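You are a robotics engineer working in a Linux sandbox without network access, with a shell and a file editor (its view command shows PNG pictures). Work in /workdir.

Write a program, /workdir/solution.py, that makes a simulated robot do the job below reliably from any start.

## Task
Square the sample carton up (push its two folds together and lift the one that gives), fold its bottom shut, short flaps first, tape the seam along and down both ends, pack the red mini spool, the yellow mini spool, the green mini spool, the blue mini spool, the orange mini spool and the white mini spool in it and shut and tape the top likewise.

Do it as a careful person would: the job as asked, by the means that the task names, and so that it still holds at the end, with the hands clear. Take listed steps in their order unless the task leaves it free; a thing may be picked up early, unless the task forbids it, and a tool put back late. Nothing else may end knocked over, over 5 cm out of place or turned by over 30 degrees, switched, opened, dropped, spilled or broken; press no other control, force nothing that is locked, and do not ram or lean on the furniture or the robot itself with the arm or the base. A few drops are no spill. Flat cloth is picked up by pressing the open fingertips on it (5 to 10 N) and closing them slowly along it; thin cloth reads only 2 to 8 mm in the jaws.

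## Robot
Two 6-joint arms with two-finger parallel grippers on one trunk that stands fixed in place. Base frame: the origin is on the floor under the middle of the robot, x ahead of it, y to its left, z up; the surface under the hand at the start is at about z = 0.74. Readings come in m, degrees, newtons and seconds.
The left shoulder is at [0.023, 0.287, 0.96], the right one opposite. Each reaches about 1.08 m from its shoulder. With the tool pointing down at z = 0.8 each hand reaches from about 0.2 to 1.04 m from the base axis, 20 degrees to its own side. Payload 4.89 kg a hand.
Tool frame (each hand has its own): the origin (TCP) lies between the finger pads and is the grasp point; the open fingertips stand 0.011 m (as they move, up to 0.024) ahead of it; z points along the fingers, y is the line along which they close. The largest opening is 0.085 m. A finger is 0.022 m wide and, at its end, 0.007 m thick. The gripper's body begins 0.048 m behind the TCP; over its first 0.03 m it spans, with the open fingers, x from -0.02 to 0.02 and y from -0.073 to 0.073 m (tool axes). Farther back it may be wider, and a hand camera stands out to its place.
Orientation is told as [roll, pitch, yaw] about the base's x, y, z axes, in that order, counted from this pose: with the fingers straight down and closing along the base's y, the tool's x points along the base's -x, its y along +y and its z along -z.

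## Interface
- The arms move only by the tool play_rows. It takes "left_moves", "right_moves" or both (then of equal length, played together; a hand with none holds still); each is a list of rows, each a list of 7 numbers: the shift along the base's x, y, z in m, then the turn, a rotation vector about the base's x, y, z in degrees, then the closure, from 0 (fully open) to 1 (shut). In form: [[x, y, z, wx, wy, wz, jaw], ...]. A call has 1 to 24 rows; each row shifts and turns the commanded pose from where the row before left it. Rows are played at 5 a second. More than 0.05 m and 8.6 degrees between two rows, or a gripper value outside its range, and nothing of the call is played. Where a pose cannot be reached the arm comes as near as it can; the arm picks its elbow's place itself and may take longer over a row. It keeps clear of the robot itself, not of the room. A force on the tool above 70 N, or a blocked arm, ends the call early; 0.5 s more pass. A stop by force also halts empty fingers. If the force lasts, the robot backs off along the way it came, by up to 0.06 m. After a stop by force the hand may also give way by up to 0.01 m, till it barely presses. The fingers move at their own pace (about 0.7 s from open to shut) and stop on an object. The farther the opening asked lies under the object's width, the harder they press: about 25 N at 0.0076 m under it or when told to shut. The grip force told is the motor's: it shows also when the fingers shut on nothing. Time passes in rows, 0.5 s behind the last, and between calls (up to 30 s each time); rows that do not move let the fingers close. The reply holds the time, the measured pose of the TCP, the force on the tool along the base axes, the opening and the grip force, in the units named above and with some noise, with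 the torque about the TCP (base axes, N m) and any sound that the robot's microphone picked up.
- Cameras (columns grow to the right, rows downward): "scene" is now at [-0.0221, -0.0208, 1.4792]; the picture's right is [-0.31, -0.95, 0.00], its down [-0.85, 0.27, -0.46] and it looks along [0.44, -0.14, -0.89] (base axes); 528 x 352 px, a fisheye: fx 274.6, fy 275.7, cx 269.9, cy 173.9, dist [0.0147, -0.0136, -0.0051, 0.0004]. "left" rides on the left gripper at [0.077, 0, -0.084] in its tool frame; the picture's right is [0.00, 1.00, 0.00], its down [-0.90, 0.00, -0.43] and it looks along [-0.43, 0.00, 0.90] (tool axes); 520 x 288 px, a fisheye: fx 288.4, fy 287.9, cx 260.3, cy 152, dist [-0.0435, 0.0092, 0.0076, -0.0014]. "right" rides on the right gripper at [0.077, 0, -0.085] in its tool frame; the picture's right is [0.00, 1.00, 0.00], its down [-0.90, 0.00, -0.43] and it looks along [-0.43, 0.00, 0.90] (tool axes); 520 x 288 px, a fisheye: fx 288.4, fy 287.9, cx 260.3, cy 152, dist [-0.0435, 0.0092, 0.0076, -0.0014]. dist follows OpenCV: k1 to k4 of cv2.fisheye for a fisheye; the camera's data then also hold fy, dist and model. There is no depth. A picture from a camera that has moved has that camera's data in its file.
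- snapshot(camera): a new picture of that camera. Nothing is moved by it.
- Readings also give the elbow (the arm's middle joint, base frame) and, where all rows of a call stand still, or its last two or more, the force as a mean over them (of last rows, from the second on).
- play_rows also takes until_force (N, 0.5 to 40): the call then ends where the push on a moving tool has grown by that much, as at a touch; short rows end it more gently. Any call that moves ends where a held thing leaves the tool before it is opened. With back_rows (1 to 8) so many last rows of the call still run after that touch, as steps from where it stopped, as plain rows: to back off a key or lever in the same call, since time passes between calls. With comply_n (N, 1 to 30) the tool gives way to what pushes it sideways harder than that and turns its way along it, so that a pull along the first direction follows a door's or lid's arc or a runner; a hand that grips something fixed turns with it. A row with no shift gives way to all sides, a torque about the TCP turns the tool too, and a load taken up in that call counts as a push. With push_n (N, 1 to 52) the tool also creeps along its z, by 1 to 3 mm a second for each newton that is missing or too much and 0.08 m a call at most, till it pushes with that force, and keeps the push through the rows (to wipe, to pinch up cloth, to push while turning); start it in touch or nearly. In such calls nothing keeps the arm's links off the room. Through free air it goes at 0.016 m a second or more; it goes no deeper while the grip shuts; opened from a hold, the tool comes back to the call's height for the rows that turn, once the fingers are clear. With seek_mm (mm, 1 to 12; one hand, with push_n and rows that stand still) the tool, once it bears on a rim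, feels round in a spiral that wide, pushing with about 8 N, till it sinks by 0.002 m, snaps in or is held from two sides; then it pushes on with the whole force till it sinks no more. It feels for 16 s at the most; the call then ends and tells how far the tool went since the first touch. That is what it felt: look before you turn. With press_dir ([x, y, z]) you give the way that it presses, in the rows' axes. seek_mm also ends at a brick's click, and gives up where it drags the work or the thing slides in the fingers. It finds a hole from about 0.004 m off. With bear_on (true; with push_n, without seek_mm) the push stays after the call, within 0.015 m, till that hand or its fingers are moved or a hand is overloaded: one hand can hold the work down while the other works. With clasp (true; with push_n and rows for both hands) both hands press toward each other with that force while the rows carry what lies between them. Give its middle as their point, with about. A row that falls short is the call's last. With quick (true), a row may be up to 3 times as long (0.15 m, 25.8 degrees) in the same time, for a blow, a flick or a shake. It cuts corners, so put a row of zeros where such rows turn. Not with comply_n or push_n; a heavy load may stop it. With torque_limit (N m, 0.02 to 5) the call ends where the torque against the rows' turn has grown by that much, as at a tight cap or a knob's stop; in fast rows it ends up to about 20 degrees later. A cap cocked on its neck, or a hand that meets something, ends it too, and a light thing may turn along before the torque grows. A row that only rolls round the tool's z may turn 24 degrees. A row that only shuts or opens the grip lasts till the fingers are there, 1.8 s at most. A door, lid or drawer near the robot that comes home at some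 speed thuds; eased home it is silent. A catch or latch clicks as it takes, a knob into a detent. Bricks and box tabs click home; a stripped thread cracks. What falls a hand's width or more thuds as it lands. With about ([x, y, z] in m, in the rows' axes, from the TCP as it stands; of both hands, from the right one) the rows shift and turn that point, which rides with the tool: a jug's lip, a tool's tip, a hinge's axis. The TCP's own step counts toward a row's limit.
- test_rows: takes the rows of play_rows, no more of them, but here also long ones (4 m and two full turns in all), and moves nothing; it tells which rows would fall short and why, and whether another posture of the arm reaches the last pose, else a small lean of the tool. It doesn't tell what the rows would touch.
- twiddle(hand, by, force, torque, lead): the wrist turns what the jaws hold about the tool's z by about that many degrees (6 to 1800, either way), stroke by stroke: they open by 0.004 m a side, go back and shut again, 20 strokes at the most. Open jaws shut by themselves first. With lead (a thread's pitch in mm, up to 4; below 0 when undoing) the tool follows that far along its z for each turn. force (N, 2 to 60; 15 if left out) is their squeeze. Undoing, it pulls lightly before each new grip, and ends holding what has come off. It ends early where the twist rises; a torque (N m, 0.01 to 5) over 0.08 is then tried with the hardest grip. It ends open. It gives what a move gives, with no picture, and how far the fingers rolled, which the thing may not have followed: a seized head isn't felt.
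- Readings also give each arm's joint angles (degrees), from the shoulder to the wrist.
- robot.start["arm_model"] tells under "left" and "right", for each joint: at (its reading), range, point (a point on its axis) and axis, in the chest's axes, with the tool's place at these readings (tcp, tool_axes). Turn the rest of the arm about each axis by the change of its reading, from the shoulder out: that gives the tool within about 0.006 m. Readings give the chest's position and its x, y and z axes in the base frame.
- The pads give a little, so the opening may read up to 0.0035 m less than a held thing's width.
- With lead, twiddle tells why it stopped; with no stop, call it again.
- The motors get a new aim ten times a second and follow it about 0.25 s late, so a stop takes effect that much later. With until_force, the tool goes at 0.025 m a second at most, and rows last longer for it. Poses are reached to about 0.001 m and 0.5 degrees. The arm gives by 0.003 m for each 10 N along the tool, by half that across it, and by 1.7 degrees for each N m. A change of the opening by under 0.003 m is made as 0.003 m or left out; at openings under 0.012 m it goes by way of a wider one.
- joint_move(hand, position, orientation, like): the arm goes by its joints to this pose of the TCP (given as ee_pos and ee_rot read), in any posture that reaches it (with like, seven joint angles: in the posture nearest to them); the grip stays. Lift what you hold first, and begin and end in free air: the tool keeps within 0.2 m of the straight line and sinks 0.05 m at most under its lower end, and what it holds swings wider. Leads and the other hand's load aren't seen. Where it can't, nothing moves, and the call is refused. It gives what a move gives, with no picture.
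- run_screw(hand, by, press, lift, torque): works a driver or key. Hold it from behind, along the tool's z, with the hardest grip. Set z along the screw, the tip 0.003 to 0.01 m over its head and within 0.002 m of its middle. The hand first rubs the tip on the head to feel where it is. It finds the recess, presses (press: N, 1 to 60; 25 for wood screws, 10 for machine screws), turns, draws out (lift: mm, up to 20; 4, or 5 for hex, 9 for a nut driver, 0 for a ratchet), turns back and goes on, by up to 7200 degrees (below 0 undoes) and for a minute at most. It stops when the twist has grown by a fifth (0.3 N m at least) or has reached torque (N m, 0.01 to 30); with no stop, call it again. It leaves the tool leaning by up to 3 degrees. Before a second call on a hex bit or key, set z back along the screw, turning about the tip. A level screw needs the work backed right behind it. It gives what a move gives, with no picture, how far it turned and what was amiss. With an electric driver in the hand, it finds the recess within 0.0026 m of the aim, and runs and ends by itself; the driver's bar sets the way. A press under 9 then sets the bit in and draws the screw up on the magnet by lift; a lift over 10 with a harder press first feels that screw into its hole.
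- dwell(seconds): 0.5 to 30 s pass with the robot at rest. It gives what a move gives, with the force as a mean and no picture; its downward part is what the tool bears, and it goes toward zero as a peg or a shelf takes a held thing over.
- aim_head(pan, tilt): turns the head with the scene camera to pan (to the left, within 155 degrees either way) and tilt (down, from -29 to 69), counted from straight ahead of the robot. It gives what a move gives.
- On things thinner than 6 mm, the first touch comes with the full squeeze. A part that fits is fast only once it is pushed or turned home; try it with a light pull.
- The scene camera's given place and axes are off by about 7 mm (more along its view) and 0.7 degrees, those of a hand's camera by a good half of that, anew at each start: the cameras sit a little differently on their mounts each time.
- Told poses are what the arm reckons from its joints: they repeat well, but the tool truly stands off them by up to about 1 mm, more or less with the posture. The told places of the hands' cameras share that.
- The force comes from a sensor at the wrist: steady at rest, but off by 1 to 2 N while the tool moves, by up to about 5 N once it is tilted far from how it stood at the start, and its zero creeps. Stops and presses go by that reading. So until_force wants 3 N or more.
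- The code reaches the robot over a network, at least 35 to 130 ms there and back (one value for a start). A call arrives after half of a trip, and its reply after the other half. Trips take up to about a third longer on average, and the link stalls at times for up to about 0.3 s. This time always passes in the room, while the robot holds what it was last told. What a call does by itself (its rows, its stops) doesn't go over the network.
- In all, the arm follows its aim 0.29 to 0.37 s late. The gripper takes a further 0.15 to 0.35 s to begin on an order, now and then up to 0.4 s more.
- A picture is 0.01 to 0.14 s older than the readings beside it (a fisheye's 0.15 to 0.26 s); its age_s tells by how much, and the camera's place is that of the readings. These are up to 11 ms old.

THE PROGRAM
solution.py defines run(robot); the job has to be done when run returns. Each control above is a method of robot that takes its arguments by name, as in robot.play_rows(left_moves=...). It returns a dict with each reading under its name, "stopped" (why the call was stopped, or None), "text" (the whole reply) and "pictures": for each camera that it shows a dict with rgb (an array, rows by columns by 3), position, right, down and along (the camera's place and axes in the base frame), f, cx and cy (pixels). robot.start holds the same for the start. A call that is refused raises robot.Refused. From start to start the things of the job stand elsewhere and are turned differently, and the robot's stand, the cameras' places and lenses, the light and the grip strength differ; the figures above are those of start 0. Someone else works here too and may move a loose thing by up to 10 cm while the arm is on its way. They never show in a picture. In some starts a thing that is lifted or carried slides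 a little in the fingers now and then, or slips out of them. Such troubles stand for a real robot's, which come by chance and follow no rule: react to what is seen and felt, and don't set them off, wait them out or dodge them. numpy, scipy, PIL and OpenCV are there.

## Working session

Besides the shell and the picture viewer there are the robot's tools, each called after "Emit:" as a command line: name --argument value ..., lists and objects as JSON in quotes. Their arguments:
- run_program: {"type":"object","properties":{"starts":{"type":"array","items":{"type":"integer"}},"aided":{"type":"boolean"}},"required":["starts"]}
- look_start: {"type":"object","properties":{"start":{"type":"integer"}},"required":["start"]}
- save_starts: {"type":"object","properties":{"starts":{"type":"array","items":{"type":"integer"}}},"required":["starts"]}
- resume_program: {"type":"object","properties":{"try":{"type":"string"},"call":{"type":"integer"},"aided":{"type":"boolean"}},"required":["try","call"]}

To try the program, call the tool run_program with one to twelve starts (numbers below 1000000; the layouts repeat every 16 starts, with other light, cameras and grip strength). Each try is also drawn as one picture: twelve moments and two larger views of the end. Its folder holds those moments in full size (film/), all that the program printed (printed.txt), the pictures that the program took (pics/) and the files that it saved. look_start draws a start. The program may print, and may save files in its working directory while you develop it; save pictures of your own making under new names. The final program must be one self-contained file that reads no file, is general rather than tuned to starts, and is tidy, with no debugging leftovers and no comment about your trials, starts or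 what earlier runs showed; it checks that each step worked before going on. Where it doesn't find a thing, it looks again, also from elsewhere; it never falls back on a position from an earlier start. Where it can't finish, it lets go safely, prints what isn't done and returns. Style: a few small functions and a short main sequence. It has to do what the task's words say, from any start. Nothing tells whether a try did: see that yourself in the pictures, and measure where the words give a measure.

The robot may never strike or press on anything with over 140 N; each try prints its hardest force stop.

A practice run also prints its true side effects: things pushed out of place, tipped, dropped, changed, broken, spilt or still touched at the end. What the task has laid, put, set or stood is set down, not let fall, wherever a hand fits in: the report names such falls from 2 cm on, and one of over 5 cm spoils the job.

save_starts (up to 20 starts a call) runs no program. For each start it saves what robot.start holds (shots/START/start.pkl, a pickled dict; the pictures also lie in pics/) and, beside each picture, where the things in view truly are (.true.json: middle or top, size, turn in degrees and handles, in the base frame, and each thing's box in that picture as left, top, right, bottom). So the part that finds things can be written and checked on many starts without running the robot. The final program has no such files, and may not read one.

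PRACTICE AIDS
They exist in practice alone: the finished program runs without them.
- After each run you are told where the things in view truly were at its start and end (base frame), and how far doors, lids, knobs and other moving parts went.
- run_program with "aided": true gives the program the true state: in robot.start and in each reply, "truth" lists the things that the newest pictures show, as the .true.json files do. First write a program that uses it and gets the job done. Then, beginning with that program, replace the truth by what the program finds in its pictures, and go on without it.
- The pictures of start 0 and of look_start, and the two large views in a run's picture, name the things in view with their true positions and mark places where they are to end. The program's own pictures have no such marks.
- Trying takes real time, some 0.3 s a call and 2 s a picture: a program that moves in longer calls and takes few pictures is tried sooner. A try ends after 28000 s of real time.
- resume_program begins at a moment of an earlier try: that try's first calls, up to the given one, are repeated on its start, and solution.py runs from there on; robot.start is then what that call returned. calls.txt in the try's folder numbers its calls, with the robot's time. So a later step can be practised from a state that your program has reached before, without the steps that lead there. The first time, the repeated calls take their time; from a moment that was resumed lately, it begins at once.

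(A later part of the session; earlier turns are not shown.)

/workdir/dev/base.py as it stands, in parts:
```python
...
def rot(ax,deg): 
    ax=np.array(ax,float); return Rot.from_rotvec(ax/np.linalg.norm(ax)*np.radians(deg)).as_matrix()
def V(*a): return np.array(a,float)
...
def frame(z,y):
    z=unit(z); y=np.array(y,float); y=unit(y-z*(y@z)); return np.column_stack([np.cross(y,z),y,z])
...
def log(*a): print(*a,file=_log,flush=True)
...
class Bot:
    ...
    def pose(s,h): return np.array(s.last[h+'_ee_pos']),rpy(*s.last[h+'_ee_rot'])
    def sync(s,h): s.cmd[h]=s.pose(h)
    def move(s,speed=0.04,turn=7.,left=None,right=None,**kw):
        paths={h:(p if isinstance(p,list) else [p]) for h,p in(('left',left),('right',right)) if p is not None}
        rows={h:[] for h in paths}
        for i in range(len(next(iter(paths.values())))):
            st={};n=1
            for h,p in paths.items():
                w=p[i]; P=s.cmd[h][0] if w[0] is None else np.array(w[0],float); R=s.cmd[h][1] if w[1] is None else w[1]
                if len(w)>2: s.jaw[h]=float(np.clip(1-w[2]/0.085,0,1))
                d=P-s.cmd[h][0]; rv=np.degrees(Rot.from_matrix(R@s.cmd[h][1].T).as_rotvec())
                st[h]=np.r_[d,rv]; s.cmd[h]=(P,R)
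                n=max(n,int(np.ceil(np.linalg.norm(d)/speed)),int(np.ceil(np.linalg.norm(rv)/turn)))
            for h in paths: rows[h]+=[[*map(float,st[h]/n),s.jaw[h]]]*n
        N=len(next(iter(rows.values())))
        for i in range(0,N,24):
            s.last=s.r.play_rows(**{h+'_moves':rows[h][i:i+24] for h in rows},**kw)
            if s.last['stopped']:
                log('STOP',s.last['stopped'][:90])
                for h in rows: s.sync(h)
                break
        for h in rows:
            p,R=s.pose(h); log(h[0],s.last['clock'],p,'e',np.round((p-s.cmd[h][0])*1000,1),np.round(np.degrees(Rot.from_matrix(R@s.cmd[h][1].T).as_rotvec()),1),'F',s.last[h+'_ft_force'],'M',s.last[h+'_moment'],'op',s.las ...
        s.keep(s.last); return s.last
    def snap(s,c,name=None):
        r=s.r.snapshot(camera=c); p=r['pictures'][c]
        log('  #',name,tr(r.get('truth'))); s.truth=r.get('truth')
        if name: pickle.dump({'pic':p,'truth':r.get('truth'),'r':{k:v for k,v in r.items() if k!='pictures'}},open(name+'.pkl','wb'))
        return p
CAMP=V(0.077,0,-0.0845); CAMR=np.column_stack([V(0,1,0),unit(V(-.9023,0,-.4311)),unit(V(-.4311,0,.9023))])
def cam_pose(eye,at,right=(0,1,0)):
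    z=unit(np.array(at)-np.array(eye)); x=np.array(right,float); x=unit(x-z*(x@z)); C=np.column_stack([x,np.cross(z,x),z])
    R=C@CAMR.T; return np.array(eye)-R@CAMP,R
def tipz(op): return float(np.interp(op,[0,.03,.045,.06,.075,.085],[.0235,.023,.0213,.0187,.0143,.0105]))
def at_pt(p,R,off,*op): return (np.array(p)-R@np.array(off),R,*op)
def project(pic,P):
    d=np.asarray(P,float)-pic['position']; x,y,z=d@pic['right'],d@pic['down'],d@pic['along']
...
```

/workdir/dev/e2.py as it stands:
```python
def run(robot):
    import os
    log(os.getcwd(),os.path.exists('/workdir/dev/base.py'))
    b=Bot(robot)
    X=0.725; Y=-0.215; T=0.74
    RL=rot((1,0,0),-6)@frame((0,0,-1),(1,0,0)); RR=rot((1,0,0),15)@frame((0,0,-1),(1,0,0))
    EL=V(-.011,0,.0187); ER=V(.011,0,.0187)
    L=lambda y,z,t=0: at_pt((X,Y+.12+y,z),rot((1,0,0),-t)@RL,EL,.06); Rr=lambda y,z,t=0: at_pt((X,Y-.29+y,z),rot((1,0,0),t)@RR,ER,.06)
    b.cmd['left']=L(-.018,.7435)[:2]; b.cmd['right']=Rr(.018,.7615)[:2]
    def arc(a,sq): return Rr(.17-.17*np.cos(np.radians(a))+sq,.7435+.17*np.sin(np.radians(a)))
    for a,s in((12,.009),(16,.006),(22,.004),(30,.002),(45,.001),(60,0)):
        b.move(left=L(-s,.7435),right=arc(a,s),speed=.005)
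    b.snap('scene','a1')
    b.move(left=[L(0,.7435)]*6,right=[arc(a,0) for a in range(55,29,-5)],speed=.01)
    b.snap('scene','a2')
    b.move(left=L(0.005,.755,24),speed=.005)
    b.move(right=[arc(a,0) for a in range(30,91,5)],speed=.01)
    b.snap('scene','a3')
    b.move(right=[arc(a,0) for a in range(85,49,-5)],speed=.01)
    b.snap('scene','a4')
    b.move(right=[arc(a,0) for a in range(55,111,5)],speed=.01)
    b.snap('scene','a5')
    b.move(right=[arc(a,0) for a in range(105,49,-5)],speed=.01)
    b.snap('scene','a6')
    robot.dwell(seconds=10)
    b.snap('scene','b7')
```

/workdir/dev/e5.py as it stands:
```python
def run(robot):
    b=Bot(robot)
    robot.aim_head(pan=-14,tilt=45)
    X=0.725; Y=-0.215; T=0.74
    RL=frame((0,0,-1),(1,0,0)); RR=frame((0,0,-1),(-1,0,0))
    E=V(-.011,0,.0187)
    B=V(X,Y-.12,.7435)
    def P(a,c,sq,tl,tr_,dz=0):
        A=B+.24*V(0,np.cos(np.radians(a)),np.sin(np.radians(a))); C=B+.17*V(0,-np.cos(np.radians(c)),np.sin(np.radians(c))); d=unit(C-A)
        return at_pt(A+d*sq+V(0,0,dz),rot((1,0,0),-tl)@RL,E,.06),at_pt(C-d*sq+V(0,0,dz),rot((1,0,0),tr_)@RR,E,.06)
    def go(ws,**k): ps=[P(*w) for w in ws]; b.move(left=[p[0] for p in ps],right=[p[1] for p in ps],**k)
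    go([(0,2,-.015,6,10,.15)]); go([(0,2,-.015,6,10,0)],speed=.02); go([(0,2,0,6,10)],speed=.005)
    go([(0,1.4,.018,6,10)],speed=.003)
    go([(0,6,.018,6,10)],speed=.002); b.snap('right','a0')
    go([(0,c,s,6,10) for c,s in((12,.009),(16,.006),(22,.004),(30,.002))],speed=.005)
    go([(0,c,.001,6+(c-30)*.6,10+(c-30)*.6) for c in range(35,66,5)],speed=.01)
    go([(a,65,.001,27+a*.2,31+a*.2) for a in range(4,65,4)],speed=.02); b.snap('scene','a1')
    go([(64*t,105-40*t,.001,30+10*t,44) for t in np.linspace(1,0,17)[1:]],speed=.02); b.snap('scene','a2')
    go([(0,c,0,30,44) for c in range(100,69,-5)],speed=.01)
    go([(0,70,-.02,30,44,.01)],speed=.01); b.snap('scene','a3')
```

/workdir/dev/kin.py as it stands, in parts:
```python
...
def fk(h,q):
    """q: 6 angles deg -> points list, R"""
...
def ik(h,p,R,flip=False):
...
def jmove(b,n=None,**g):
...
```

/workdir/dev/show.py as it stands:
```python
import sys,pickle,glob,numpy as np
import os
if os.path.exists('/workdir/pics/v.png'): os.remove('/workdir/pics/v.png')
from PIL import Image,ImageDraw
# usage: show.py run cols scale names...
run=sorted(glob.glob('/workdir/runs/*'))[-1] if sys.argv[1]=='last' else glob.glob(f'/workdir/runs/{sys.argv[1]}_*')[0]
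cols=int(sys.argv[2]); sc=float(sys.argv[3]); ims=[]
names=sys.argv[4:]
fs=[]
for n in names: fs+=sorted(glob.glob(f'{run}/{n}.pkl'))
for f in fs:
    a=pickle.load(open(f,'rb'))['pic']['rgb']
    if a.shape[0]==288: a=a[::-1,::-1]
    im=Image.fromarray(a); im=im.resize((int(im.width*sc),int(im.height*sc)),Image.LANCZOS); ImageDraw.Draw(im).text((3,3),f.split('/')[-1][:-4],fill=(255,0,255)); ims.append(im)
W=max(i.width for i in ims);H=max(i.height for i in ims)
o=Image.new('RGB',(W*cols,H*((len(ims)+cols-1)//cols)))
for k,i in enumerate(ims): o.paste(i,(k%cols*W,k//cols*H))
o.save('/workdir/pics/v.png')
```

Emit:
run_program --starts '[8]' --aided true

```text
start 8: the program ran to its end; ended at 34 s after 16 calls; force stops 0; side effects: sample carton back is still touched; picture: runs/014_start8/film.png
truly, at the start (base frame, m): sample carton middle [0.725, -0.215, 0.742], turned -90.0 degrees; mini spool middle [0.602, 0.102, 0.759], turned 5.0 degrees; sample carton inside top [0.68, -0.215, 0.828], turned -90.0 degrees; mini spool middle [0.677, 0.169, 0.759], turned 82.0 degrees; mini spool middle [0.834, 0.042, 0.759], turned -109.0 degrees; mini spool middle [0.819, 0.137, 0.759], turned 52.0 degrees; mini spool middle [0.919, -0.021, 0.759], turned -143.0 degrees; mini spool middle [0.903, 0.124, 0.759], turned -7.0 degrees; sample carton left bottom flap middle [0.635, -0.18, 0.749], turned to 0.0 degrees (shut 90.0, open 0.0); sample carton front bottom flap middle [0.631, -0.215, 0.742], turned to 0.0 degrees (shut 90.0, open 0.0); sample carton left wall middle [0.725, -0.18, 0.749], turned to 2.0 degrees (shut 90.0, open 0.0); sample carton back bottom flap middle [0.631, -0.385, 0.752], turned to 0.0 degrees (shut 90.0, open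 0.0); sample carton back wall middle [0.725, -0.385, 0.752], turned to 178.0 degrees (shut 90.0, open 0.0); sample carton left top flap middle [0.815, -0.18, 0.749], turned to 0.0 degrees (shut 90.0, open 0.0); sample carton front top flap middle [0.819, -0.215, 0.742], turned to 0.0 degrees (shut 90.0, open 0.0); sample carton back top flap middle [0.819, -0.385, 0.752], turned to 0.0 degrees (shut 90.0, open 0.0)
truly, at the end (base frame, m): sample carton middle [0.725, -0.249, 0.742], turned -90.0 degrees; mini spool middle [0.602, 0.102, 0.759], turned 5.0 degrees; sample carton inside top [0.681, -0.249, 0.828], turned -90.0 degrees; mini spool middle [0.677, 0.169, 0.759], turned 82.0 degrees; mini spool middle [0.834, 0.042, 0.759], turned -109.0 degrees; mini spool middle [0.819, 0.137, 0.759], turned 52.0 degrees; mini spool middle [0.919, -0.021, 0.759], turned -143.0 degrees; mini spool middle [0.903, 0.124, 0.759], turned -7.0 degrees; sample carton right wall middle [0.725, -0.398, 0.823], turned to 70.9 degrees (shut 90.0, open 0.0); sample carton left wall middle [0.726, -0.155, 0.825], turned to 70.9 degrees (shut 90.0, open 0.0); sample carton back wall middle [0.725, -0.304, 0.906], turned to 109.1 degrees (shut 90.0, open 0.0); sample carton right bottom flap middle [0.635, -0.398, 0.823], turned to 0.0 degrees (shut 90.0, open 0.0); sample carton right top flap middle [0.815, -0.399, 0.823], turned to 0.0 degrees (shut 90.0, open 0.0); sample carton left top flap middle [0.816, -0.155, 0.825], turned to 0.0 degrees (shut 90.0, open 0.0); sample carton left bottom flap middle [0.636, -0.155, 0.825], turned to 0.0 degrees (shut 90.0, open 0.0); sample carton back bottom flap middle [0.631, -0.304, 0.906], turned to 0.0 degrees (shut 90.0, open 0.0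)
truly, parts that move: sample carton left bottom flap turns from 90 (shut) to 0 (open) degrees: 0 at the start, 0 to 0 on the way, 0 at the end; sample carton front bottom flap turns from 90 (shut) to 0 (open) degrees: 0 at the start, 0 to 0 on the way, 0 at the end; sample carton left wall turns from 90 (shut) to 0 (open) degrees: 2 at the start, 2 to 119.3 on the way, 70.9 at the end; sample carton back bottom flap turns from 90 (shut) to 0 (open) degrees: 0 at the start, 0 to 0 on the way, 0 at the end; sample carton back wall turns from 90 (shut) to 0 (open) degrees: 178 at the start, 60.7 to 178 on the way, 109.1 at the end; sample carton left top flap turns from 90 (shut) to 0 (open) degrees: 0 at the start, 0 to 0 on the way, 0 at the end; sample carton front top flap turns from 90 (shut) to 0 (open) degrees: 0 at the start, 0 to 0 on the way, 0 at the end; sample carton back top flap turns from 90 (shut) to 0 (open) degrees: 0 at the start, 0 to 0 on the way, 0 at the end
```

```bash
cd /workdir; cat $(ls -d runs/* | tail -1)/log.txt | tail -n +7| cut -c1-135; python3 dev/show.py last 3 .8 a1 a2 a3
```

```text
l 10.8 [ 0.7286 -0.0834  0.7608] e [ 3.6 16.7 -0.3] [ 2.1  0.4 -0.2] F [-2.6, 44.5, 5.5] M [0.66, 0.03, -0.3] op 0.0613 
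r 10.8 [ 0.7257 -0.5178  0.7658] e [  0.7 -16.8   1.8] [-2.2 -0.2 -0.3] F [0.1, -45.6, 0.6] M [-0.58, 0.14, 0.11] op 0.0605 
l 13.1 [ 0.7287 -0.0833  0.7608] e [ 3.7 16.8 -0.9] [ 2.2  0.4 -0.2] F [-0.7, 44.1, 3.5] M [0.68, 0.03, -0.34] op 0.0613 
r 13.1 [ 0.7253 -0.5165  0.7798] e [  0.3 -16.3   2.8] [-2.2 -0.3 -0.4] F [0.3, -44.9, 3.1] M [-0.55, 0.15, 0.08] op 0.0608 
  # a0 Kw=173 lw=7 rw=7 carton[0.727, -0.215, 0.742] y-90.0 t0 pe gun[0.738, -0.638, 0.769] y5.0 t0 lbf=0 rbf=-0 ltf=0 rtf=-0
l 17.2 [ 0.7256 -0.0814  0.7601] e [ 0.6  2.7 -1.3] [ 0.4 -0.  -0.2] F [-0.2, 5.6, -0.6] M [0.16, -0.04, -0.01] op 0.0591 
r 17.2 [ 0.7251 -0.4966  0.8441] e [ 0.1 -2.2 -0.5] [-0.3 -0.2 -0.2] F [0.1, -7.5, 0.9] M [0.09, 0.04, 0.0] op 0.0605 
l 20.8 [ 0.7262 -0.0751  0.7609] e [1.2 2.5 5.3] [ 0.3  0.1 -0.1] F [-1.8, 7.8, 9.6] M [0.28, 0.11, -0.23] op 0.0616 
r 20.8 [ 0.7246 -0.4262  0.9083] e [-0.4 -1.2  0.8] [-0.  -0.3 -0.2] F [0.6, -5.6, 2.2] M [0.36, 0.13, 0.17] op 0.0608 
STOP stopped in row 8 (left hand): the held thing left the tool; the commanded pose is now the 
l 23.5 [ 0.7251 -0.1102  0.8768] e [0. 0. 0.] [0. 0. 0.] F [-0.6, 0.2, -2.6] M [0.02, -0.07, 0.01] op 0.0599 
r 23.5 [ 0.7249 -0.427   0.9065] e [0. 0. 0.] [0. 0. 0.] F [1.5, -4.7, 0.4] M [0.35, 0.09, 0.19] op 0.0608 
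  # a1 Kw=84 lw=96 rw=96 carton[0.725, -0.231, 0.804] y-90.0 t32 Kbf=0 lbf=0 rbf=-0 ltf=0 rtf=-0
l 28.6 [ 0.7263 -0.0758  0.7609] e [1.3 1.1 6.1] [-0.6  0.1 -0.3] F [-1.8, 2.7, 12.7] M [-0.21, 0.16, -0.02] op 0.0616 
r 28.6 [ 0.7244 -0.3116  0.9138] e [-0.6 -0.5  0.9] [ 0.  -0.3 -0.2] F [1.2, -6.3, 1.2] M [0.32, 0.11, 0.19] op 0.0605 
  # a2 Kw=61 lw=119 rw=119 carton[0.725, -0.25, 0.75] y-90.0 t4 Kbf=0 lbf=0 rbf=0 ltf=0 rtf=0
l 32.4 [ 0.7262 -0.0759  0.761 ] e [1.2 0.2 6.8] [-0.1  0.1 -0.3] F [-1.5, -1.1, 13.8] M [0.1, 0.2, -0.02] op 0.0613 
r 32.4 [ 0.7241 -0.4135  0.9087] e [-0.9  0.5 -0.4] [ 0.  -0.3 -0.2] F [1.5, -3.3, 0.6] M [0.28, 0.16, 0.22] op 0.0605 
STOP stopped in row 3 (left hand): the held thing left the tool; the commanded pose is now the 
l 34.1 [ 0.7258 -0.0613  0.7613] e [0. 0. 0.] [0. 0. 0.] F [-0.9, -1.2, 0.5] M [0.16, -0.07, 0.01] op 0.0599 
r 34.1 [ 0.7243 -0.431   0.9284] e [0. 0. 0.] [0. 0. 0.] F [1.1, -3.0, 0.6] M [0.28, 0.11, 0.19] op 0.0605 
  # a3 Kw=109 lw=71 rw=71 carton[0.725, -0.249, 0.742] y-90.0 t0 Kbf=0 lbf=0 rbf=0 ltf=0 rtf=0
```

View /workdir/pics/v.png

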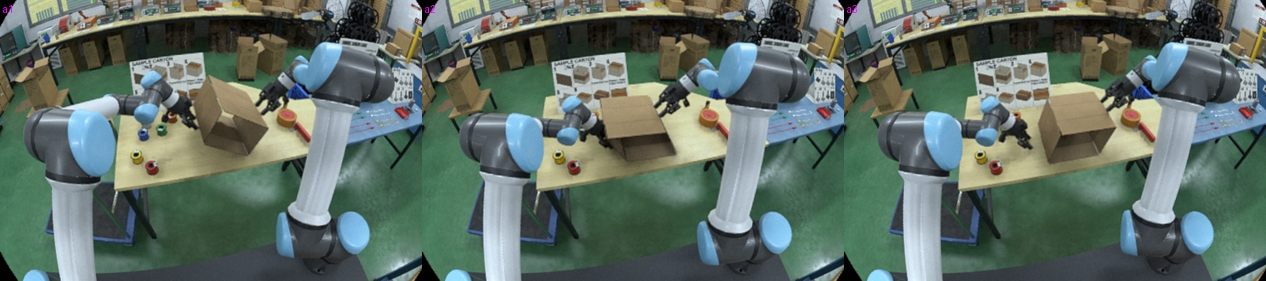

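```bash
cd /workdir; python3 - <<'E'
s=open('/workdir/dev/base.py').read()
a=s.index("    def move("); e=s.index("        for h in rows:\n            p,R=s.pose(h); log")
s=s[:a]+'''    def move(s,speed=0.04,turn=7.,left=None,right=None,**kw):
        import re
        paths={h:(p if isinstance(p,list) else [p]) for h,p in(('left',left),('right',right)) if p is not None}
        rows={h:[] for h in paths}; cur=dict(s.cmd); jaw=dict(s.jaw)
        for i in range(len(next(iter(paths.values())))):
            st={};n=1
            for h,p in paths.items():
                w=p[i]; P=cur[h][0] if w[0] is None else np.array(w[0],float); R=cur[h][1] if w[1] is None else w[1]
                if len(w)>2: jaw[h]=float(np.clip(1-w[2]/0.085,0,1))
                d=P-cur[h][0]; rv=Rot.from_matrix(R@cur[h][1].T).as_rotvec()
                st[h]=(cur[h],d,rv); cur[h]=(P,R)
                n=max(n,int(np.ceil(np.linalg.norm(d)/speed)),int(np.ceil(np.degrees(np.linalg.norm(rv))/turn)))
            for h,(c,d,rv) in st.items(): rows[h]+=[(c[0]+d*k/n,Rot.from_rotvec(rv*k/n).as_matrix()@c[1],jaw[h]) for k in range(1,n+1)]
        while next(iter(rows.values())):
            out={};seq={}
            for h in rows: out[h]=[];seq[h]=[];
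            c={h:s.cmd[h] for h in rows}; k=0; idx=[]
            while len(idx)<24 and k<len(next(iter(rows.values()))):
                D={h:(rows[h][k][0]-c[h][0],Rot.from_matrix(rows[h][k][1]@c[h][1].T).as_rotvec()) for h in rows}
                f=min(1,*[min(.049/(np.linalg.norm(d)+1e-9),np.radians(8.55)/(np.linalg.norm(v)+1e-9)) for d,v in D.values()])
                if f<1: f=min(f,.5)
                for h,(d,v) in D.items():
                    out[h].append([*map(float,d*f),*map(float,np.degrees(v)*f),rows[h][k][2]]); c[h]=(c[h][0]+d*f,Rot.from_rotvec(v*f).as_matrix()@c[h][1])
                idx.append(k); k+=f==1
            s.last=s.r.play_rows(**{h+'_moves':out[h] for h in rows},**kw)
            for h in rows: s.cmd[h]=c[h]; s.jaw[h]=out[h][-1][6]
            why=s.last['stopped']
            if why:
                log('STOP',why[:70])
                for h in rows: s.sync(h)
                if 'held thing left' not in why: break
                k=idx[min(int(re.search(r'row (\\d+)',why)[1]),len(idx))-1] if 'row' in why else idx[-1]
            rows={h:v[k:] for h,v in rows.items()}
'''+s[e:]
open('/workdir/dev/base.py','w').write(s)
s=open('/workdir/dev/e5.py').read()
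a=s.index("    go([(0,2,-.015,6,10,.15)])")
s=s[:a].replace("    robot.aim_head(pan=-14,tilt=45)\n","")+'''    go([(0,c,.001,6,10+(c-30)*.6) for c in range(35,61,5)],speed=.01)
    up=[(a,60+a*.25,.001,min(6+a*2,40),28+a*.2) for a in range(3,76,3)]
    go(up[:18],speed=.02); b.snap('scene','a1')
    go(up[18:24],speed=.02); b.snap('scene','a2')
    for a,c in((54,78),(36,84),(24,86),(15,85),(8,82),(5,75),(4,66),(3,57)):
        go([(a,c,.001,min(6+a*4,40),42)],speed=.02,turn=2); b.snap('scene',f'b{100-a}')
'''
open('/workdir/dev/e5b.py','w').write(s)
E
cat dev/base.py dev/kin.py dev/e5b.py > solution.py; sed -n 7,9p runs/014_start8/calls.txt
```

```text
7 13.2 s snapshot
8 17.2 s play_rows
9 20.8 s play_rows
```

Emit:
resume_program --try "runs/014_start8" --call 8 --aided true

```text
start 8: the program ran to its end; ended at 42 s after 22 calls; force stops 0; side effects: none; picture: runs/015_start8/film.png
truly, at the start (base frame, m): sample carton middle [0.725, -0.215, 0.742], turned -90.0 degrees; mini spool middle [0.602, 0.102, 0.759], turned 5.0 degrees; sample carton inside top [0.68, -0.215, 0.828], turned -90.0 degrees; mini spool middle [0.677, 0.169, 0.759], turned 82.0 degrees; mini spool middle [0.834, 0.042, 0.759], turned -109.0 degrees; mini spool middle [0.819, 0.137, 0.759], turned 52.0 degrees; mini spool middle [0.919, -0.021, 0.759], turned -143.0 degrees; mini spool middle [0.903, 0.124, 0.759], turned -7.0 degrees; sample carton left bottom flap middle [0.635, -0.18, 0.749], turned to 0.0 degrees (shut 90.0, open 0.0); sample carton front bottom flap middle [0.631, -0.215, 0.742], turned to 0.0 degrees (shut 90.0, open 0.0); sample carton left wall middle [0.725, -0.18, 0.749], turned to 2.0 degrees (shut 90.0, open 0.0); sample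 carton back bottom flap middle [0.631, -0.385, 0.752], turned to 0.0 degrees (shut 90.0, open 0.0); sample carton back wall middle [0.725, -0.385, 0.752], turned to 178.0 degrees (shut 90.0, open 0.0); sample carton left top flap middle [0.815, -0.18, 0.749], turned to 0.0 degrees (shut 90.0, open 0.0); sample carton front top flap middle [0.819, -0.215, 0.742], turned to 0.0 degrees (shut 90.0, open 0.0); sample carton back top flap middle [0.819, -0.385, 0.752], turned to 0.0 degrees (shut 90.0, open 0.0)
truly, at the end (base frame, m): sample carton middle [0.725, -0.218, 0.742], turned -90.0 degrees; mini spool middle [0.602, 0.102, 0.759], turned 5.0 degrees; sample carton inside top [0.68, -0.218, 0.828], turned -90.0 degrees; mini spool middle [0.677, 0.169, 0.759], turned 82.0 degrees; mini spool middle [0.834, 0.042, 0.759], turned -109.0 degrees; mini spool middle [0.819, 0.137, 0.759], turned 52.0 degrees; mini spool middle [0.919, -0.021, 0.759], turned -143.0 degrees; mini spool middle [0.903, 0.124, 0.759], turned -7.0 degrees; sample carton left wall middle [0.725, -0.108, 0.828], turned to 82.1 degrees (shut 90.0, open 0.0); sample carton left top flap middle [0.814, -0.108, 0.828], turned to 0.0 degrees (shut 90.0, open 0.0); sample carton left bottom flap middle [0.635, -0.108, 0.828], turned to 0.0 degrees (shut 90.0, open 0.0); sample carton right wall middle [0.725, -0.352, 0.828], turned to 82.1 degrees (shut 90.0, open 0.0); sample carton right bottom flap middle [0.635, -0.352, 0.827], turned to -0.0 degrees (shut 90.0, open 0.0); sample carton right top flap middle [0.815, -0.352, 0.827], turned to -0.0 degrees (shut 90.0, open 0.0); sample carton front top flap middle [0.818, -0.218, 0.742], turned to 0.0 degrees (shut 90.0, open 0.0); sample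 carton front bottom flap middle [0.631, -0.218, 0.742], turned to 0.0 degrees (shut 90.0, open 0.0)
truly, parts that move: sample carton left bottom flap turns from 90 (shut) to 0 (open) degrees: 0 at the start, 0 to 0 on the way, 0 at the end; sample carton front bottom flap turns from 90 (shut) to 0 (open) degrees: 0 at the start, 0 to 0 on the way, 0 at the end; sample carton left wall turns from 90 (shut) to 0 (open) degrees: 2 at the start, 2 to 135 on the way, 82.1 at the end; sample carton back bottom flap turns from 90 (shut) to 0 (open) degrees: 0 at the start, 0 to 0 on the way, 0 at the end; sample carton back wall turns from 90 (shut) to 0 (open) degrees: 178 at the start, 45 to 178 on the way, 97.9 at the end; sample carton left top flap turns from 90 (shut) to 0 (open) degrees: 0 at the start, 0 to 0 on the way, 0 at the end; sample carton front top flap turns from 90 (shut) to 0 (open) degrees: 0 at the start, 0 to 0 on the way, 0 at the end; sample carton back top flap turns from 90 (shut) to 0 (open) degrees: 0 at the start, 0 to 0 on the way, 0 at the end
```

```bash
cd /workdir; cat $(ls -d runs/* | tail -1)/log.txt | cut -c1-95
```

```text
state from /workdir/runs/014_start8/state.pkl
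l 20.4 [ 0.7251 -0.0817  0.7601] e [ 0.1  1.3 -1.3] [ 0.3  0.1 -0.1] F [0.0, 3.8, -1.5] M [0.13
r 20.4 [ 0.7249 -0.4394  0.9029] e [-0.1 -1.8  1.2] [-0.2 -0.1 -0.1] F [0.4, -6.5, 2.5] M [0.4,
l 24.9 [ 0.7255 -0.1741  0.9448] e [0.5 0.4 0. ] [ 0.3 -0.  -0.1] F [-1.2, 0.8, -1.9] M [-0.05,
r 24.9 [ 0.7247 -0.4029  0.9138] e [-0.3 -0.3 -0.5] [-0.  -0.1 -0.2] F [1.9, -4.6, 0.6] M [0.31
  # a1 Kw=52 lw=128 rw=128 carton[0.725, -0.263, 0.839] y-90.0 t55 Kbf=0 lbf=0 rbf=-0 ltf=0 rtf
l 27.8 [ 0.7293 -0.2279  0.9938] e [ 4.3 13.4 15.3] [-0.4 -0.2 -0.3] F [-5.1, 36.8, 21.2] M [-0
r 27.8 [ 0.7243 -0.4032  0.909 ] e [ -0.7 -13.   -7.7] [-1.9  0.6 -1.4] F [5.9, -40.3, -17.9] M
  # a2 Kw=45 lw=135 rw=135 carton[0.728, -0.261, 0.879] y-97.0 t79 Kbf=0 lbf=0 rbf=-0 ltf=0 rtf
STOP stopped in row 4 (left hand): the held thing left the tool; the comman
l 30.6 [ 0.7255 -0.1743  0.9457] e [0.5 0.2 0.9] [ 0.1 -0.1 -0. ] F [-0.3, 0.4, -0.8] M [0.04, 
r 30.6 [ 0.7248 -0.3904  0.9163] e [-0.2 -0.4 -0.2] [-0.1  0.1 -0. ] F [1.3, -4.4, -0.1] M [0.3
  # b46 Kw=47 lw=133 rw=133 carton[0.725, -0.262, 0.84] y-90.0 t55 Kbf=0 lbf=0 rbf=-0 ltf=0 rtf
l 32.4 [ 0.7258 -0.1198  0.8931] e [0.8 1.6 1.1] [-0.  -0.1 -0. ] F [-0.6, 3.2, 0.7] M [0.0, -0
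r 32.4 [ 0.725  -0.3725  0.9201] e [ 0.  -0.   1.1] [-0.  -0.1 -0.1] F [1.6, -4.3, 2.9] M [0.35
  # b64 Kw=59 lw=121 rw=121 carton[0.725, -0.235, 0.814] y-90.0 t37 Kbf=0 lbf=0 rbf=-0 ltf=0 rt
l 33.9 [ 0.7252 -0.0957  0.8481] e [ 0.2  0.6 -0.6] [ 0.1 -0.1 -0. ] F [-0.7, -0.7, -2.2] M [0.
r 33.9 [ 0.725  -0.3666  0.9187] e [ 0.  -0.  -0.6] [0.  0.1 0. ] F [1.4, -3.6, 0.1] M [0.29, 0
  # b76 Kw=68 lw=112 rw=112 carton[0.725, -0.225, 0.792] y-90.0 t25 Kbf=0 lbf=0 rbf=-0 Ktf=0 lt
l 35.2 [ 0.7249 -0.083   0.8131] e [-0.1  0.6 -0.2] [-0.  -0.1 -0. ] F [-1.1, -1.1, -2.2] M [0.
r 35.2 [ 0.725  -0.3692  0.9191] e [0.  0.4 0.1] [0.  0.1 0. ] F [1.4, -3.1, 0.4] M [0.29, 0.14
  # b85 Kw=78 lw=102 rw=102 carton[0.725, -0.22, 0.774] y-90.0 t15 lbf=0 rbf=-0 Ktf=0 ltf=0 ftf
l 36.6 [ 0.7251 -0.0779  0.7856] e [0.1 0.1 0.3] [-0.2  0.1 -0.1] F [-0.7, -1.0, -1.7] M [0.09,
r 36.6 [ 0.7252 -0.3779  0.9181] e [0.2 0.6 0.2] [ 0.   0.1 -0. ] F [1.1, -2.7, 0.1] M [0.28, 0
  # b92 Kw=87 lw=93 rw=93 carton[0.725, -0.218, 0.76] y-90.0 t9 lbf=0 rbf=-0 fbf=0 ltf=0 ftf=0
l 39.0 [ 0.7251 -0.0786  0.7768] e [ 0.1  0.1 -0.1] [-0.2 -0.1 -0.2] F [-0.7, -1.1, -1.2] M [0.
r 39.0 [ 0.7248 -0.3985  0.9139] e [-0.2  0.3  0.1] [0.  0.1 0. ] F [1.6, -2.8, 0.0] M [0.32, 0
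  # b95 Kw=98 lw=82 rw=82 carton[0.725, -0.218, 0.742] y-90.0 t0 lbf=0 rbf=-0 fbf=0 ltf=0 ftf=0
l 40.3 [ 0.7248 -0.0794  0.7745] e [-0.2 -0.1  0.6] [-0.2 -0.2 -0.1] F [-0.6, -0.9, -0.5] M [0.
r 40.3 [ 0.7249 -0.4236  0.9052] e [-0.1  0.3  0.3] [ 0.   0.1 -0. ] F [1.2, -2.5, 0.3] M [0.26
  # b96 Kw=98 lw=82 rw=82 carton[0.725, -0.218, 0.742] y-90.0 t0 lbf=0 rbf=-0 fbf=0 ltf=0 ftf=0
l 41.7 [ 0.7252 -0.0802  0.7712] e [ 0.2 -0.2  0.4] [-0.2  0.2 -0.2] F [-0.3, -0.3, -0.1] M [0.
r 41.7 [ 0.7251 -0.4471  0.8927] e [0.1 0.2 0.5] [ 0.   0.1 -0. ] F [1.1, -3.2, 0.0] M [0.37, 0
  # b97 Kw=98 lw=82 rw=82 carton[0.725, -0.218, 0.742] y-90.0 t0 lbf=0 rbf=-0 fbf=0 ltf=0 ftf=0
```

```bash
cd /workdir; tail -3 runs/015_start8/calls.txt; cat >> dev/kin.py <<'E'
def clasp(c,psi,gam,gap,op=.085,yaw=0):
    o=[]
    for s in(1,-1):
        Z=rot((0,0,1),yaw); R=Z@rot((0,1,0),-psi)@rot((1,0,0),-s*gam)@frame((0,0,-1),(s,0,0))
        o.append(at_pt(np.array(c)+Z@V(0,s*gap,0),R,V(-.011,0,tipz(op)),op))
    return o
def both(b,ws,**k): return b.move(left=[w[0] for w in ws],right=[w[1] for w in ws],**k)
E
cd /tmp; python3 - <<'E'
exec(open('/workdir/dev/base.py').read()); exec(open('/workdir/dev/kin.py').read())
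for gam in(45,60):
 for psi,z in((60,.828),(45,.828),(0,.9),(-30,.876),(-45,.876)):
  s=f'{gam} {psi}'
  for h,w in zip(('left','right'),clasp((.725,-.23,z),psi,gam,.123)):
    q=ik(h,w[0],w[1]); s+=f' | {None if q is None else (np.round(q).astype(int),round(float(fk(h,q)[0][4:8,2].min()),3))}'
  print(s.replace('array',''))
E
cd /workdir; cat > dev/e6.py <<'E'
def run(robot):
    b=Bot(robot)
    c=V(.725,-.23,.828); g=50
    both(b,[clasp(c+V(0,0,.02),0,g,.165)]); both(b,[clasp(c,55,g,.15)])
    both(b,[clasp(c,55,g,.1215)],speed=.005); b.snap('scene','a0')
    both(b,[clasp(c+V(0,0,.03),55,g,.1215)],speed=.01)
    both(b,[clasp(V(.725-.05*a/90,-.23,.765+.089*np.cos(np.radians(a))+.137*np.sin(np.radians(a))),55-a,g,.1215) for a in range(5,91,5)]); b.snap('scene','a1')
    c=V(.675,-.23,.8765)
    both(b,[clasp(c,-35,g,.1215)],speed=.005)
    both(b,[clasp(c,-35,g,.15)],speed=.005); b.snap('scene','a2')
E
cat dev/base.py dev/kin.py dev/e6.py > solution.py
```

```text
28 40.5 s snapshot
29 41.7 s play_rows
30 41.8 s snapshot
45 60 | (([ 21,  61,  89, 217,  64, -79]), 0.821) | (([ -28,   49,  115,  195,   24, -124]), 0.861)
45 45 | (([ 20,  57,  90, 202,  60, -74]), 0.867) | (([ -26,   41,  114,  170,   31, -127]), 0.899)
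45 0 | (([ 17,  46,  76, 138,  47, -67]), 1.0) | (([ -22,   34,   88,  102,   49, -119]), 1.0)
45 -30 | (([ 15,  56,  56,  98,  39, -69]), 0.963) | (([ -19,   48,   66,   70,   57, -110]), 0.963)
45 -45 | (([ 14,  64,  41,  73,  36, -73]), 0.947) | (([ -18,   56,   52,   54,   59, -105]), 0.947)
60 60 | (([ 16,  66,  83, 218,  45, -79]), 0.793) | (([ -29,   46,  109,  146,   15, -162]), 0.861)
60 45 | (([ 16,  63,  84, 206,  42, -74]), 0.825) | (([ -28,   43,  106,  134,   21, -155]), 0.875)
60 0 | (([ 14,  50,  80, 153,  33, -64]), 0.967) | (([ -25,   38,   86,   88,   38, -132]), 0.967)
60 -30 | (([ 13,  55,  69, 117,  26, -64]), 0.934) | (([ -23,   49,   69,   65,   45, -118]), 0.934)
60 -45 | (([ 12,  58,  61,  94,  23, -67]), 0.923) | (([ -22,   55,   59,   53,   48, -111]), 0.923)
```

Emit:
resume_program --try "runs/015_start8" --call 29 --aided true

```text
start 8: the program ran to its end; ended at 58 s after 10 calls; force stops 0; side effects: none; picture: runs/016_start8/film.png
truly, at the start (base frame, m): sample carton middle [0.725, -0.215, 0.742], turned -90.0 degrees; mini spool middle [0.602, 0.102, 0.759], turned 5.0 degrees; sample carton inside top [0.68, -0.215, 0.828], turned -90.0 degrees; mini spool middle [0.677, 0.169, 0.759], turned 82.0 degrees; mini spool middle [0.834, 0.042, 0.759], turned -109.0 degrees; mini spool middle [0.819, 0.137, 0.759], turned 52.0 degrees; mini spool middle [0.919, -0.021, 0.759], turned -143.0 degrees; mini spool middle [0.903, 0.124, 0.759], turned -7.0 degrees; sample carton left bottom flap middle [0.635, -0.18, 0.749], turned to 0.0 degrees (shut 90.0, open 0.0); sample carton front bottom flap middle [0.631, -0.215, 0.742], turned to 0.0 degrees (shut 90.0, open 0.0); sample carton left wall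 middle [0.725, -0.18, 0.749], turned to 2.0 degrees (shut 90.0, open 0.0); sample carton back bottom flap middle [0.631, -0.385, 0.752], turned to 0.0 degrees (shut 90.0, open 0.0); sample carton back wall middle [0.725, -0.385, 0.752], turned to 178.0 degrees (shut 90.0, open 0.0); sample carton left top flap middle [0.815, -0.18, 0.749], turned to 0.0 degrees (shut 90.0, open 0.0); sample carton front top flap middle [0.819, -0.215, 0.742], turned to 0.0 degrees (shut 90.0, open 0.0); sample carton back top flap middle [0.819, -0.385, 0.752], turned to 0.0 degrees (shut 90.0, open 0.0)
truly, at the end (base frame, m): sample carton middle [0.588, -0.23, 0.876], turned -90.0 degrees; mini spool middle [0.602, 0.102, 0.759], turned 5.0 degrees; mini spool middle [0.677, 0.169, 0.759], turned 82.0 degrees; mini spool middle [0.834, 0.042, 0.759], turned -109.0 degrees; mini spool middle [0.819, 0.137, 0.759], turned 52.0 degrees; mini spool middle [0.919, -0.021, 0.759], turned -143.0 degrees; mini spool middle [0.903, 0.124, 0.759], turned -7.0 degrees; sample carton left wall middle [0.675, -0.108, 0.876], turned to 89.5 degrees (shut 90.0, open 0.0); sample carton right wall middle [0.676, -0.352, 0.876], turned to 89.5 degrees (shut 90.0, open 0.0); sample carton right top flap middle [0.676, -0.352, 0.787], turned to -0.0 degrees (shut 90.0, open 0.0); sample carton left top flap middle [0.675, -0.108, 0.787], turned to 0.0 degrees (shut 90.0, open 0.0); sample carton left bottom flap middle [0.675, -0.108, 0.966], turned to 0.0 degrees (shut 90.0, open 0.0); sample carton right bottom flap middle [0.676, -0.352, 0.966], turned to -0.0 degrees (shut 90.0, open 0.0); sample carton back wall middle [0.762, -0.23, 0.876], turned to 90.5 degrees (shut 90.0, open 0.0);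 sample carton front top flap middle [0.588, -0.23, 0.783], turned to 0.0 degrees (shut 90.0, open 0.0); sample carton back top flap middle [0.761, -0.23, 0.783], turned to 1.4 degrees (shut 90.0, open 0.0)
truly, parts that move: sample carton left bottom flap turns from 90 (shut) to 0 (open) degrees: 0 at the start, 0 to 0 on the way, 0 at the end; sample carton front bottom flap turns from 90 (shut) to 0 (open) degrees: 0 at the start, 0 to 0 on the way, 0 at the end; sample carton left wall turns from 90 (shut) to 0 (open) degrees: 2 at the start, 2 to 135 on the way, 89.5 at the end; sample carton back bottom flap turns from 90 (shut) to 0 (open) degrees: 0 at the start, 0 to 0.1 on the way, 0.1 at the end; sample carton back wall turns from 90 (shut) to 0 (open) degrees: 178 at the start, 45 to 178 on the way, 90.5 at the end; sample carton left top flap turns from 90 (shut) to 0 (open) degrees: 0 at the start, 0 to 0 on the way, 0 at the end; sample carton front top flap turns from 90 (shut) to 0 (open) degrees: 0 at the start, 0 to 0 on the way, 0 at the end; sample carton back top flap turns from 90 (shut) to 0 (open) degrees: 0 at the start, 0 to 1.4 on the way, 1.4 at the end
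```

```bash
cd /workdir; cat $(ls -d runs/* | tail -1)/log.txt | cut -c1-110; python3 dev/show.py last 3 .8 a0 a1 a2; tail -2 $(ls -d runs/* | tail -1)/calls.txt
```

```text
state from /workdir/runs/015_start8/state.pkl
l 43.5 [ 0.7249 -0.0499  0.8466] e [-0.1 -0.   0.3] [ 0.1 -0.1 -0. ] F [-1.0, -1.7, -2.7] M [-0.09, -0.06, 0.0
r 43.5 [ 0.7249 -0.41    0.8468] e [-0.1  0.1  0.5] [ 0.  -0.2  0.2] F [1.2, -3.5, 0.5] M [0.3, 0.11, 0.21] op
l 45.9 [ 0.7265 -0.0658  0.8271] e [ 0.1 -0.9  0.1] [-0.  0.  0.] F [-1.3, -2.5, -4.9] M [-0.37, -0.39, 0.25] 
r 45.9 [ 0.7266 -0.3948  0.8271] e [0.2 0.3 0.1] [-0.   0.2 -0. ] F [0.9, -4.2, -0.4] M [0.27, 0.02, 0.54] op 
l 47.9 [ 0.7271 -0.0916  0.8272] e [0.7 1.8 0.2] [ 0.   0.1 -0. ] F [-1.9, 4.4, -4.6] M [-0.32, -0.38, 0.21] o
r 47.9 [ 0.7269 -0.369   0.8276] e [ 0.5 -2.4  0.6] [ 0.1  0.1 -0.1] F [1.3, -11.6, 0.4] M [0.35, 0.01, 0.5] o
  # a0 Kw=90 lw=90 rw=90 carton[0.725, -0.23, 0.742] y-90.0 t0 Kbf=0 lbf=0 rbf=-0 fbf=0 Ktf=0 ltf=0 rtf=-0 ftf
l 49.7 [ 0.7264 -0.0916  0.8561] e [ 0.   1.8 -0.9] [0.  0.1 0.1] F [-1.2, 4.5, -6.0] M [-0.38, -0.45, 0.17] o
r 49.7 [ 0.7266 -0.3686  0.857 ] e [ 0.2 -2.  -0. ] [-0.   0.2 -0. ] F [1.0, -10.9, -1.9] M [0.36, -0.02, 0.55
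l 54.1 [ 0.6751 -0.0919  0.9005] e [ 1.1  1.5 -0.1] [ 0.   0.1 -0.2] F [-1.4, 6.4, -1.0] M [-0.05, -0.04, 0.01
r 54.1 [ 0.6749 -0.369   0.9003] e [ 0.9 -2.4 -0.3] [-0.3  0.1 -0.2] F [0.8, -9.7, 0.4] M [0.18, 0.0, -0.01] o
  # a1 Kw=91 lw=89 rw=89 carton[0.589, -0.229, 0.902] y-90.0 t91 lbf=0 rbf=-0 Ktf=0 ltf=0 rtf=-0 ftf=0
l 56.2 [ 0.6746 -0.0915  0.8754] e [0.6 1.9 0.3] [ 0.  -0.1 -0.1] F [-1.2, 5.4, -0.7] M [0.07, -0.12, 0.03] op
r 56.2 [ 0.6746 -0.3687  0.876 ] e [ 0.6 -2.1  0.9] [-0.2 -0.  -0.2] F [0.2, -8.6, 3.5] M [0.26, 0.01, 0.07] o
l 58.2 [ 0.6744 -0.0654  0.8755] e [ 0.4 -0.5  0.4] [-0.   0.1 -0.1] F [-1.1, -0.5, -0.8] M [0.0, 0.01, 0.03] 
r 58.2 [ 0.6739 -0.3949  0.8748] e [-0.1  0.2 -0.3] [-0.2  0.1 -0.3] F [1.2, -2.8, 1.2] M [0.15, 0.04, 0.04] o
  # a2 Kw=90 lw=90 rw=90 carton[0.588, -0.23, 0.876] y-90.0 t90 lbf=0 rbf=-0 Ktf=1 ltf=0 rtf=-0 ftf=0
38 58.2 s play_rows
39 58.4 s snapshot
```

View /workdir/pics/v.png

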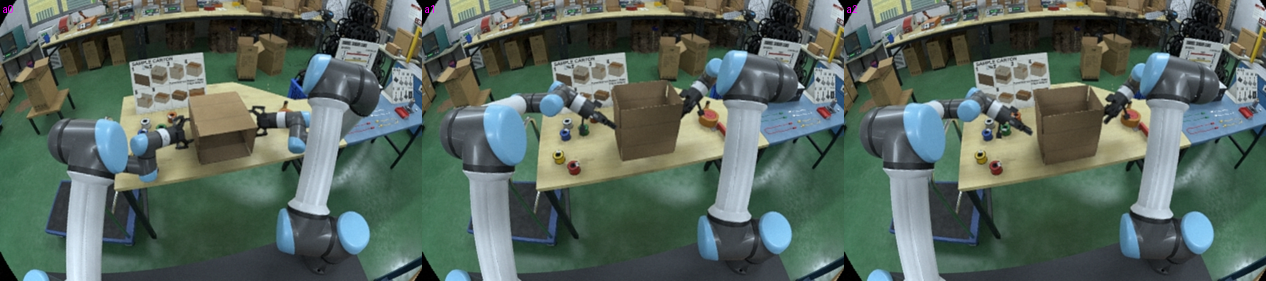

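```bash
cd /workdir; cat >> dev/kin.py <<'E'
def on_plane(p,n,R,op=0.):
    """fingertips (centre over p) resting on the plane through p with outward normal n"""
    m=R.T@n; return at_pt(np.array(p)+n*(.011*abs(m[0])+(op/2+.0065)*abs(m[1])),R,V(0,0,tipz(op)),op)
def flap(hinge,out,deg,r,R,op=0.,lift=0.):
    a=np.radians(deg); n=out*np.cos(a)+V(0,0,1)*np.sin(a); d=-out*np.sin(a)+V(0,0,1)*np.cos(a)
    return on_plane(hinge+d*r+n*(.0036+lift),n,R,op)
E
cat > dev/e7.py <<'E'
def run(robot):
    b=Bot(robot)
    c=V(.675,-.23,.876); U=V(0,1,0); W=V(1,0,0); Z=V(0,0,1)
    def S(a,lift=0,r=.062): return [flap(c+s*U*.12+Z*.047,s*U,a,r,rot((1,0,0),-s*30)@frame((0,0,-1),(s,0,0)),0,lift) for s in(1,-1)]
    both(b,[S(0,.025)])
    both(b,[S(a) for a in range(0,91,6)],speed=.012); b.snap('scene','a0')
    both(b,[S(a) for a in range(90,19,-10)],speed=.012); b.snap('scene','b0')
    both(b,[S(a) for a in range(30,101,10)],speed=.012)
    for a in(110,120,130):
        both(b,[S(a)],speed=.004)
        if b.last['left_ft_force'][2]>8: break
    b.snap('scene','b1')
    both(b,[S(a) for a in range(100,29,-10)],speed=.012); b.snap('scene','a1')
    both(b,[S(30,0,.14)])
    def L(a,lift=0,r=.06): return [flap(c-s*W*.085+Z*.051,-s*W,a,r,rot((1,0,0),-s*35)@rot((0,1,0),-s*15)@frame((0,0,-1),(0,s,0)),0,lift) for s in(1,-1)]
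    w=L(0,.025,.13); jmove(b,left=w[0],right=w[1])
    both(b,[L(0,.02)])
    both(b,[L(a,0,.06-.015*a/90) for a in range(0,91,6)],speed=.012); b.snap('scene','a2')
    both(b,[L(a,0,.045) for a in range(80,9,-10)],speed=.012); b.snap('scene','a3')
E
cat dev/base.py dev/kin.py dev/e7.py > solution.py
```

```text
(no output)
```

Emit:
resume_program --try "runs/016_start8" --call 38 --aided true

```text
start 8: the program ran to its end; ended at 96 s after 20 calls; force stops 2, the hardest at 96 N; side effects: sample carton back bottom is still touched; sample carton front bottom is still touched; picture: runs/017_start8/film.png
truly, at the start (base frame, m): sample carton middle [0.725, -0.215, 0.742], turned -90.0 degrees; mini spool middle [0.602, 0.102, 0.759], turned 5.0 degrees; sample carton inside top [0.68, -0.215, 0.828], turned -90.0 degrees; mini spool middle [0.677, 0.169, 0.759], turned 82.0 degrees; mini spool middle [0.834, 0.042, 0.759], turned -109.0 degrees; mini spool middle [0.819, 0.137, 0.759], turned 52.0 degrees; mini spool middle [0.919, -0.021, 0.759], turned -143.0 degrees; mini spool middle [0.903, 0.124, 0.759], turned -7.0 degrees; sample carton left bottom flap middle [0.635, -0.18, 0.749], turned to 0.0 degrees (shut 90.0, open 0.0); sample carton front bottom flap middle [0.631, -0.215, 0.742], turned to 0.0 degrees (shut 90.0, open 0.0); sample carton left wall middle [0.725, -0.18, 0.749], turned to 2.0 degrees (shut 90.0, open 0.0); sample carton back bottom flap middle [0.631, -0.385, 0.752], turned to 0.0 degrees (shut 90.0, open 0.0); sample carton back wall middle [0.725, -0.385, 0.752], turned to 178.0 degrees (shut 90.0, open 0.0); sample carton left top flap middle [0.815, -0.18, 0.749], turned to 0.0 degrees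 (shut 90.0, open 0.0); sample carton front top flap middle [0.819, -0.215, 0.742], turned to 0.0 degrees (shut 90.0, open 0.0); sample carton back top flap middle [0.819, -0.385, 0.752], turned to 0.0 degrees (shut 90.0, open 0.0)
truly, at the end (base frame, m): sample carton middle [0.587, -0.231, 0.876], turned -89.0 degrees; mini spool middle [0.602, 0.102, 0.759], turned 5.0 degrees; mini spool middle [0.677, 0.169, 0.759], turned 82.0 degrees; mini spool middle [0.834, 0.042, 0.759], turned -109.0 degrees; mini spool middle [0.819, 0.137, 0.759], turned 52.0 degrees; mini spool middle [0.919, -0.021, 0.759], turned -143.0 degrees; mini spool middle [0.903, 0.124, 0.759], turned -7.0 degrees; sample carton front bottom flap middle [0.591, -0.231, 0.97], turned to 5.4 degrees (shut 90.0, open 0.0); sample carton back bottom flap middle [0.756, -0.23, 0.97], turned to 5.8 degrees (shut 90.0, open 0.0); sample carton back wall middle [0.76, -0.23, 0.876], turned to 90.2 degrees (shut 90.0, open 0.0); sample carton right bottom flap middle [0.675, -0.312, 0.939], turned to 68.8 degrees (shut 90.0, open 0.0); sample carton left bottom flap middle [0.673, -0.148, 0.941], turned to 65.5 degrees (shut 90.0, open 0.0); sample carton right wall middle [0.675, -0.352, 0.876], turned to 89.8 degrees (shut 90.0, open 0.0); sample carton left wall middle [0.672, -0.109, 0.876], turned to 89.8 degrees (shut 90.0, open 0.0); sample carton front top flap middle [0.587, -0.231, 0.783], turned to 0.7 degrees (shut 90.0, open 0.0); sample carton back top flap middle [0.76, -0.23, 0.783], turned to 0.8 degrees (shut 90.0, open 0.0)
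truly, parts that move: sample carton left bottom flap turns from 90 (shut) to 0 (open) degrees: 0 at the start, 0 to 122.6 on the way, 65.5 at the end; sample carton front bottom flap turns from 90 (shut) to 0 (open) degrees: 0 at the start, 0 to 5.5 on the way, 5.4 at the end; sample carton left wall turns from 90 (shut) to 0 (open) degrees: 2 at the start, 2 to 89.9 on the way, 89.8 at the end; sample carton back bottom flap turns from 90 (shut) to 0 (open) degrees: 0 at the start, 0 to 5.8 on the way, 5.8 at the end; sample carton back wall turns from 90 (shut) to 0 (open) degrees: 178 at the start, 90.1 to 178 on the way, 90.2 at the end; sample carton left top flap turns from 90 (shut) to 0 (open) degrees: 0 at the start, 0 to 0 on the way, 0 at the end; sample carton front top flap turns from 90 (shut) to 0 (open) degrees: 0 at the start, 0 to 0.7 on the way, 0.7 at the end; sample carton back top flap turns from 90 (shut) to 0 (open) degrees: 0 at the start, 0 to 1.4 on the way, 0.8 at the end
```

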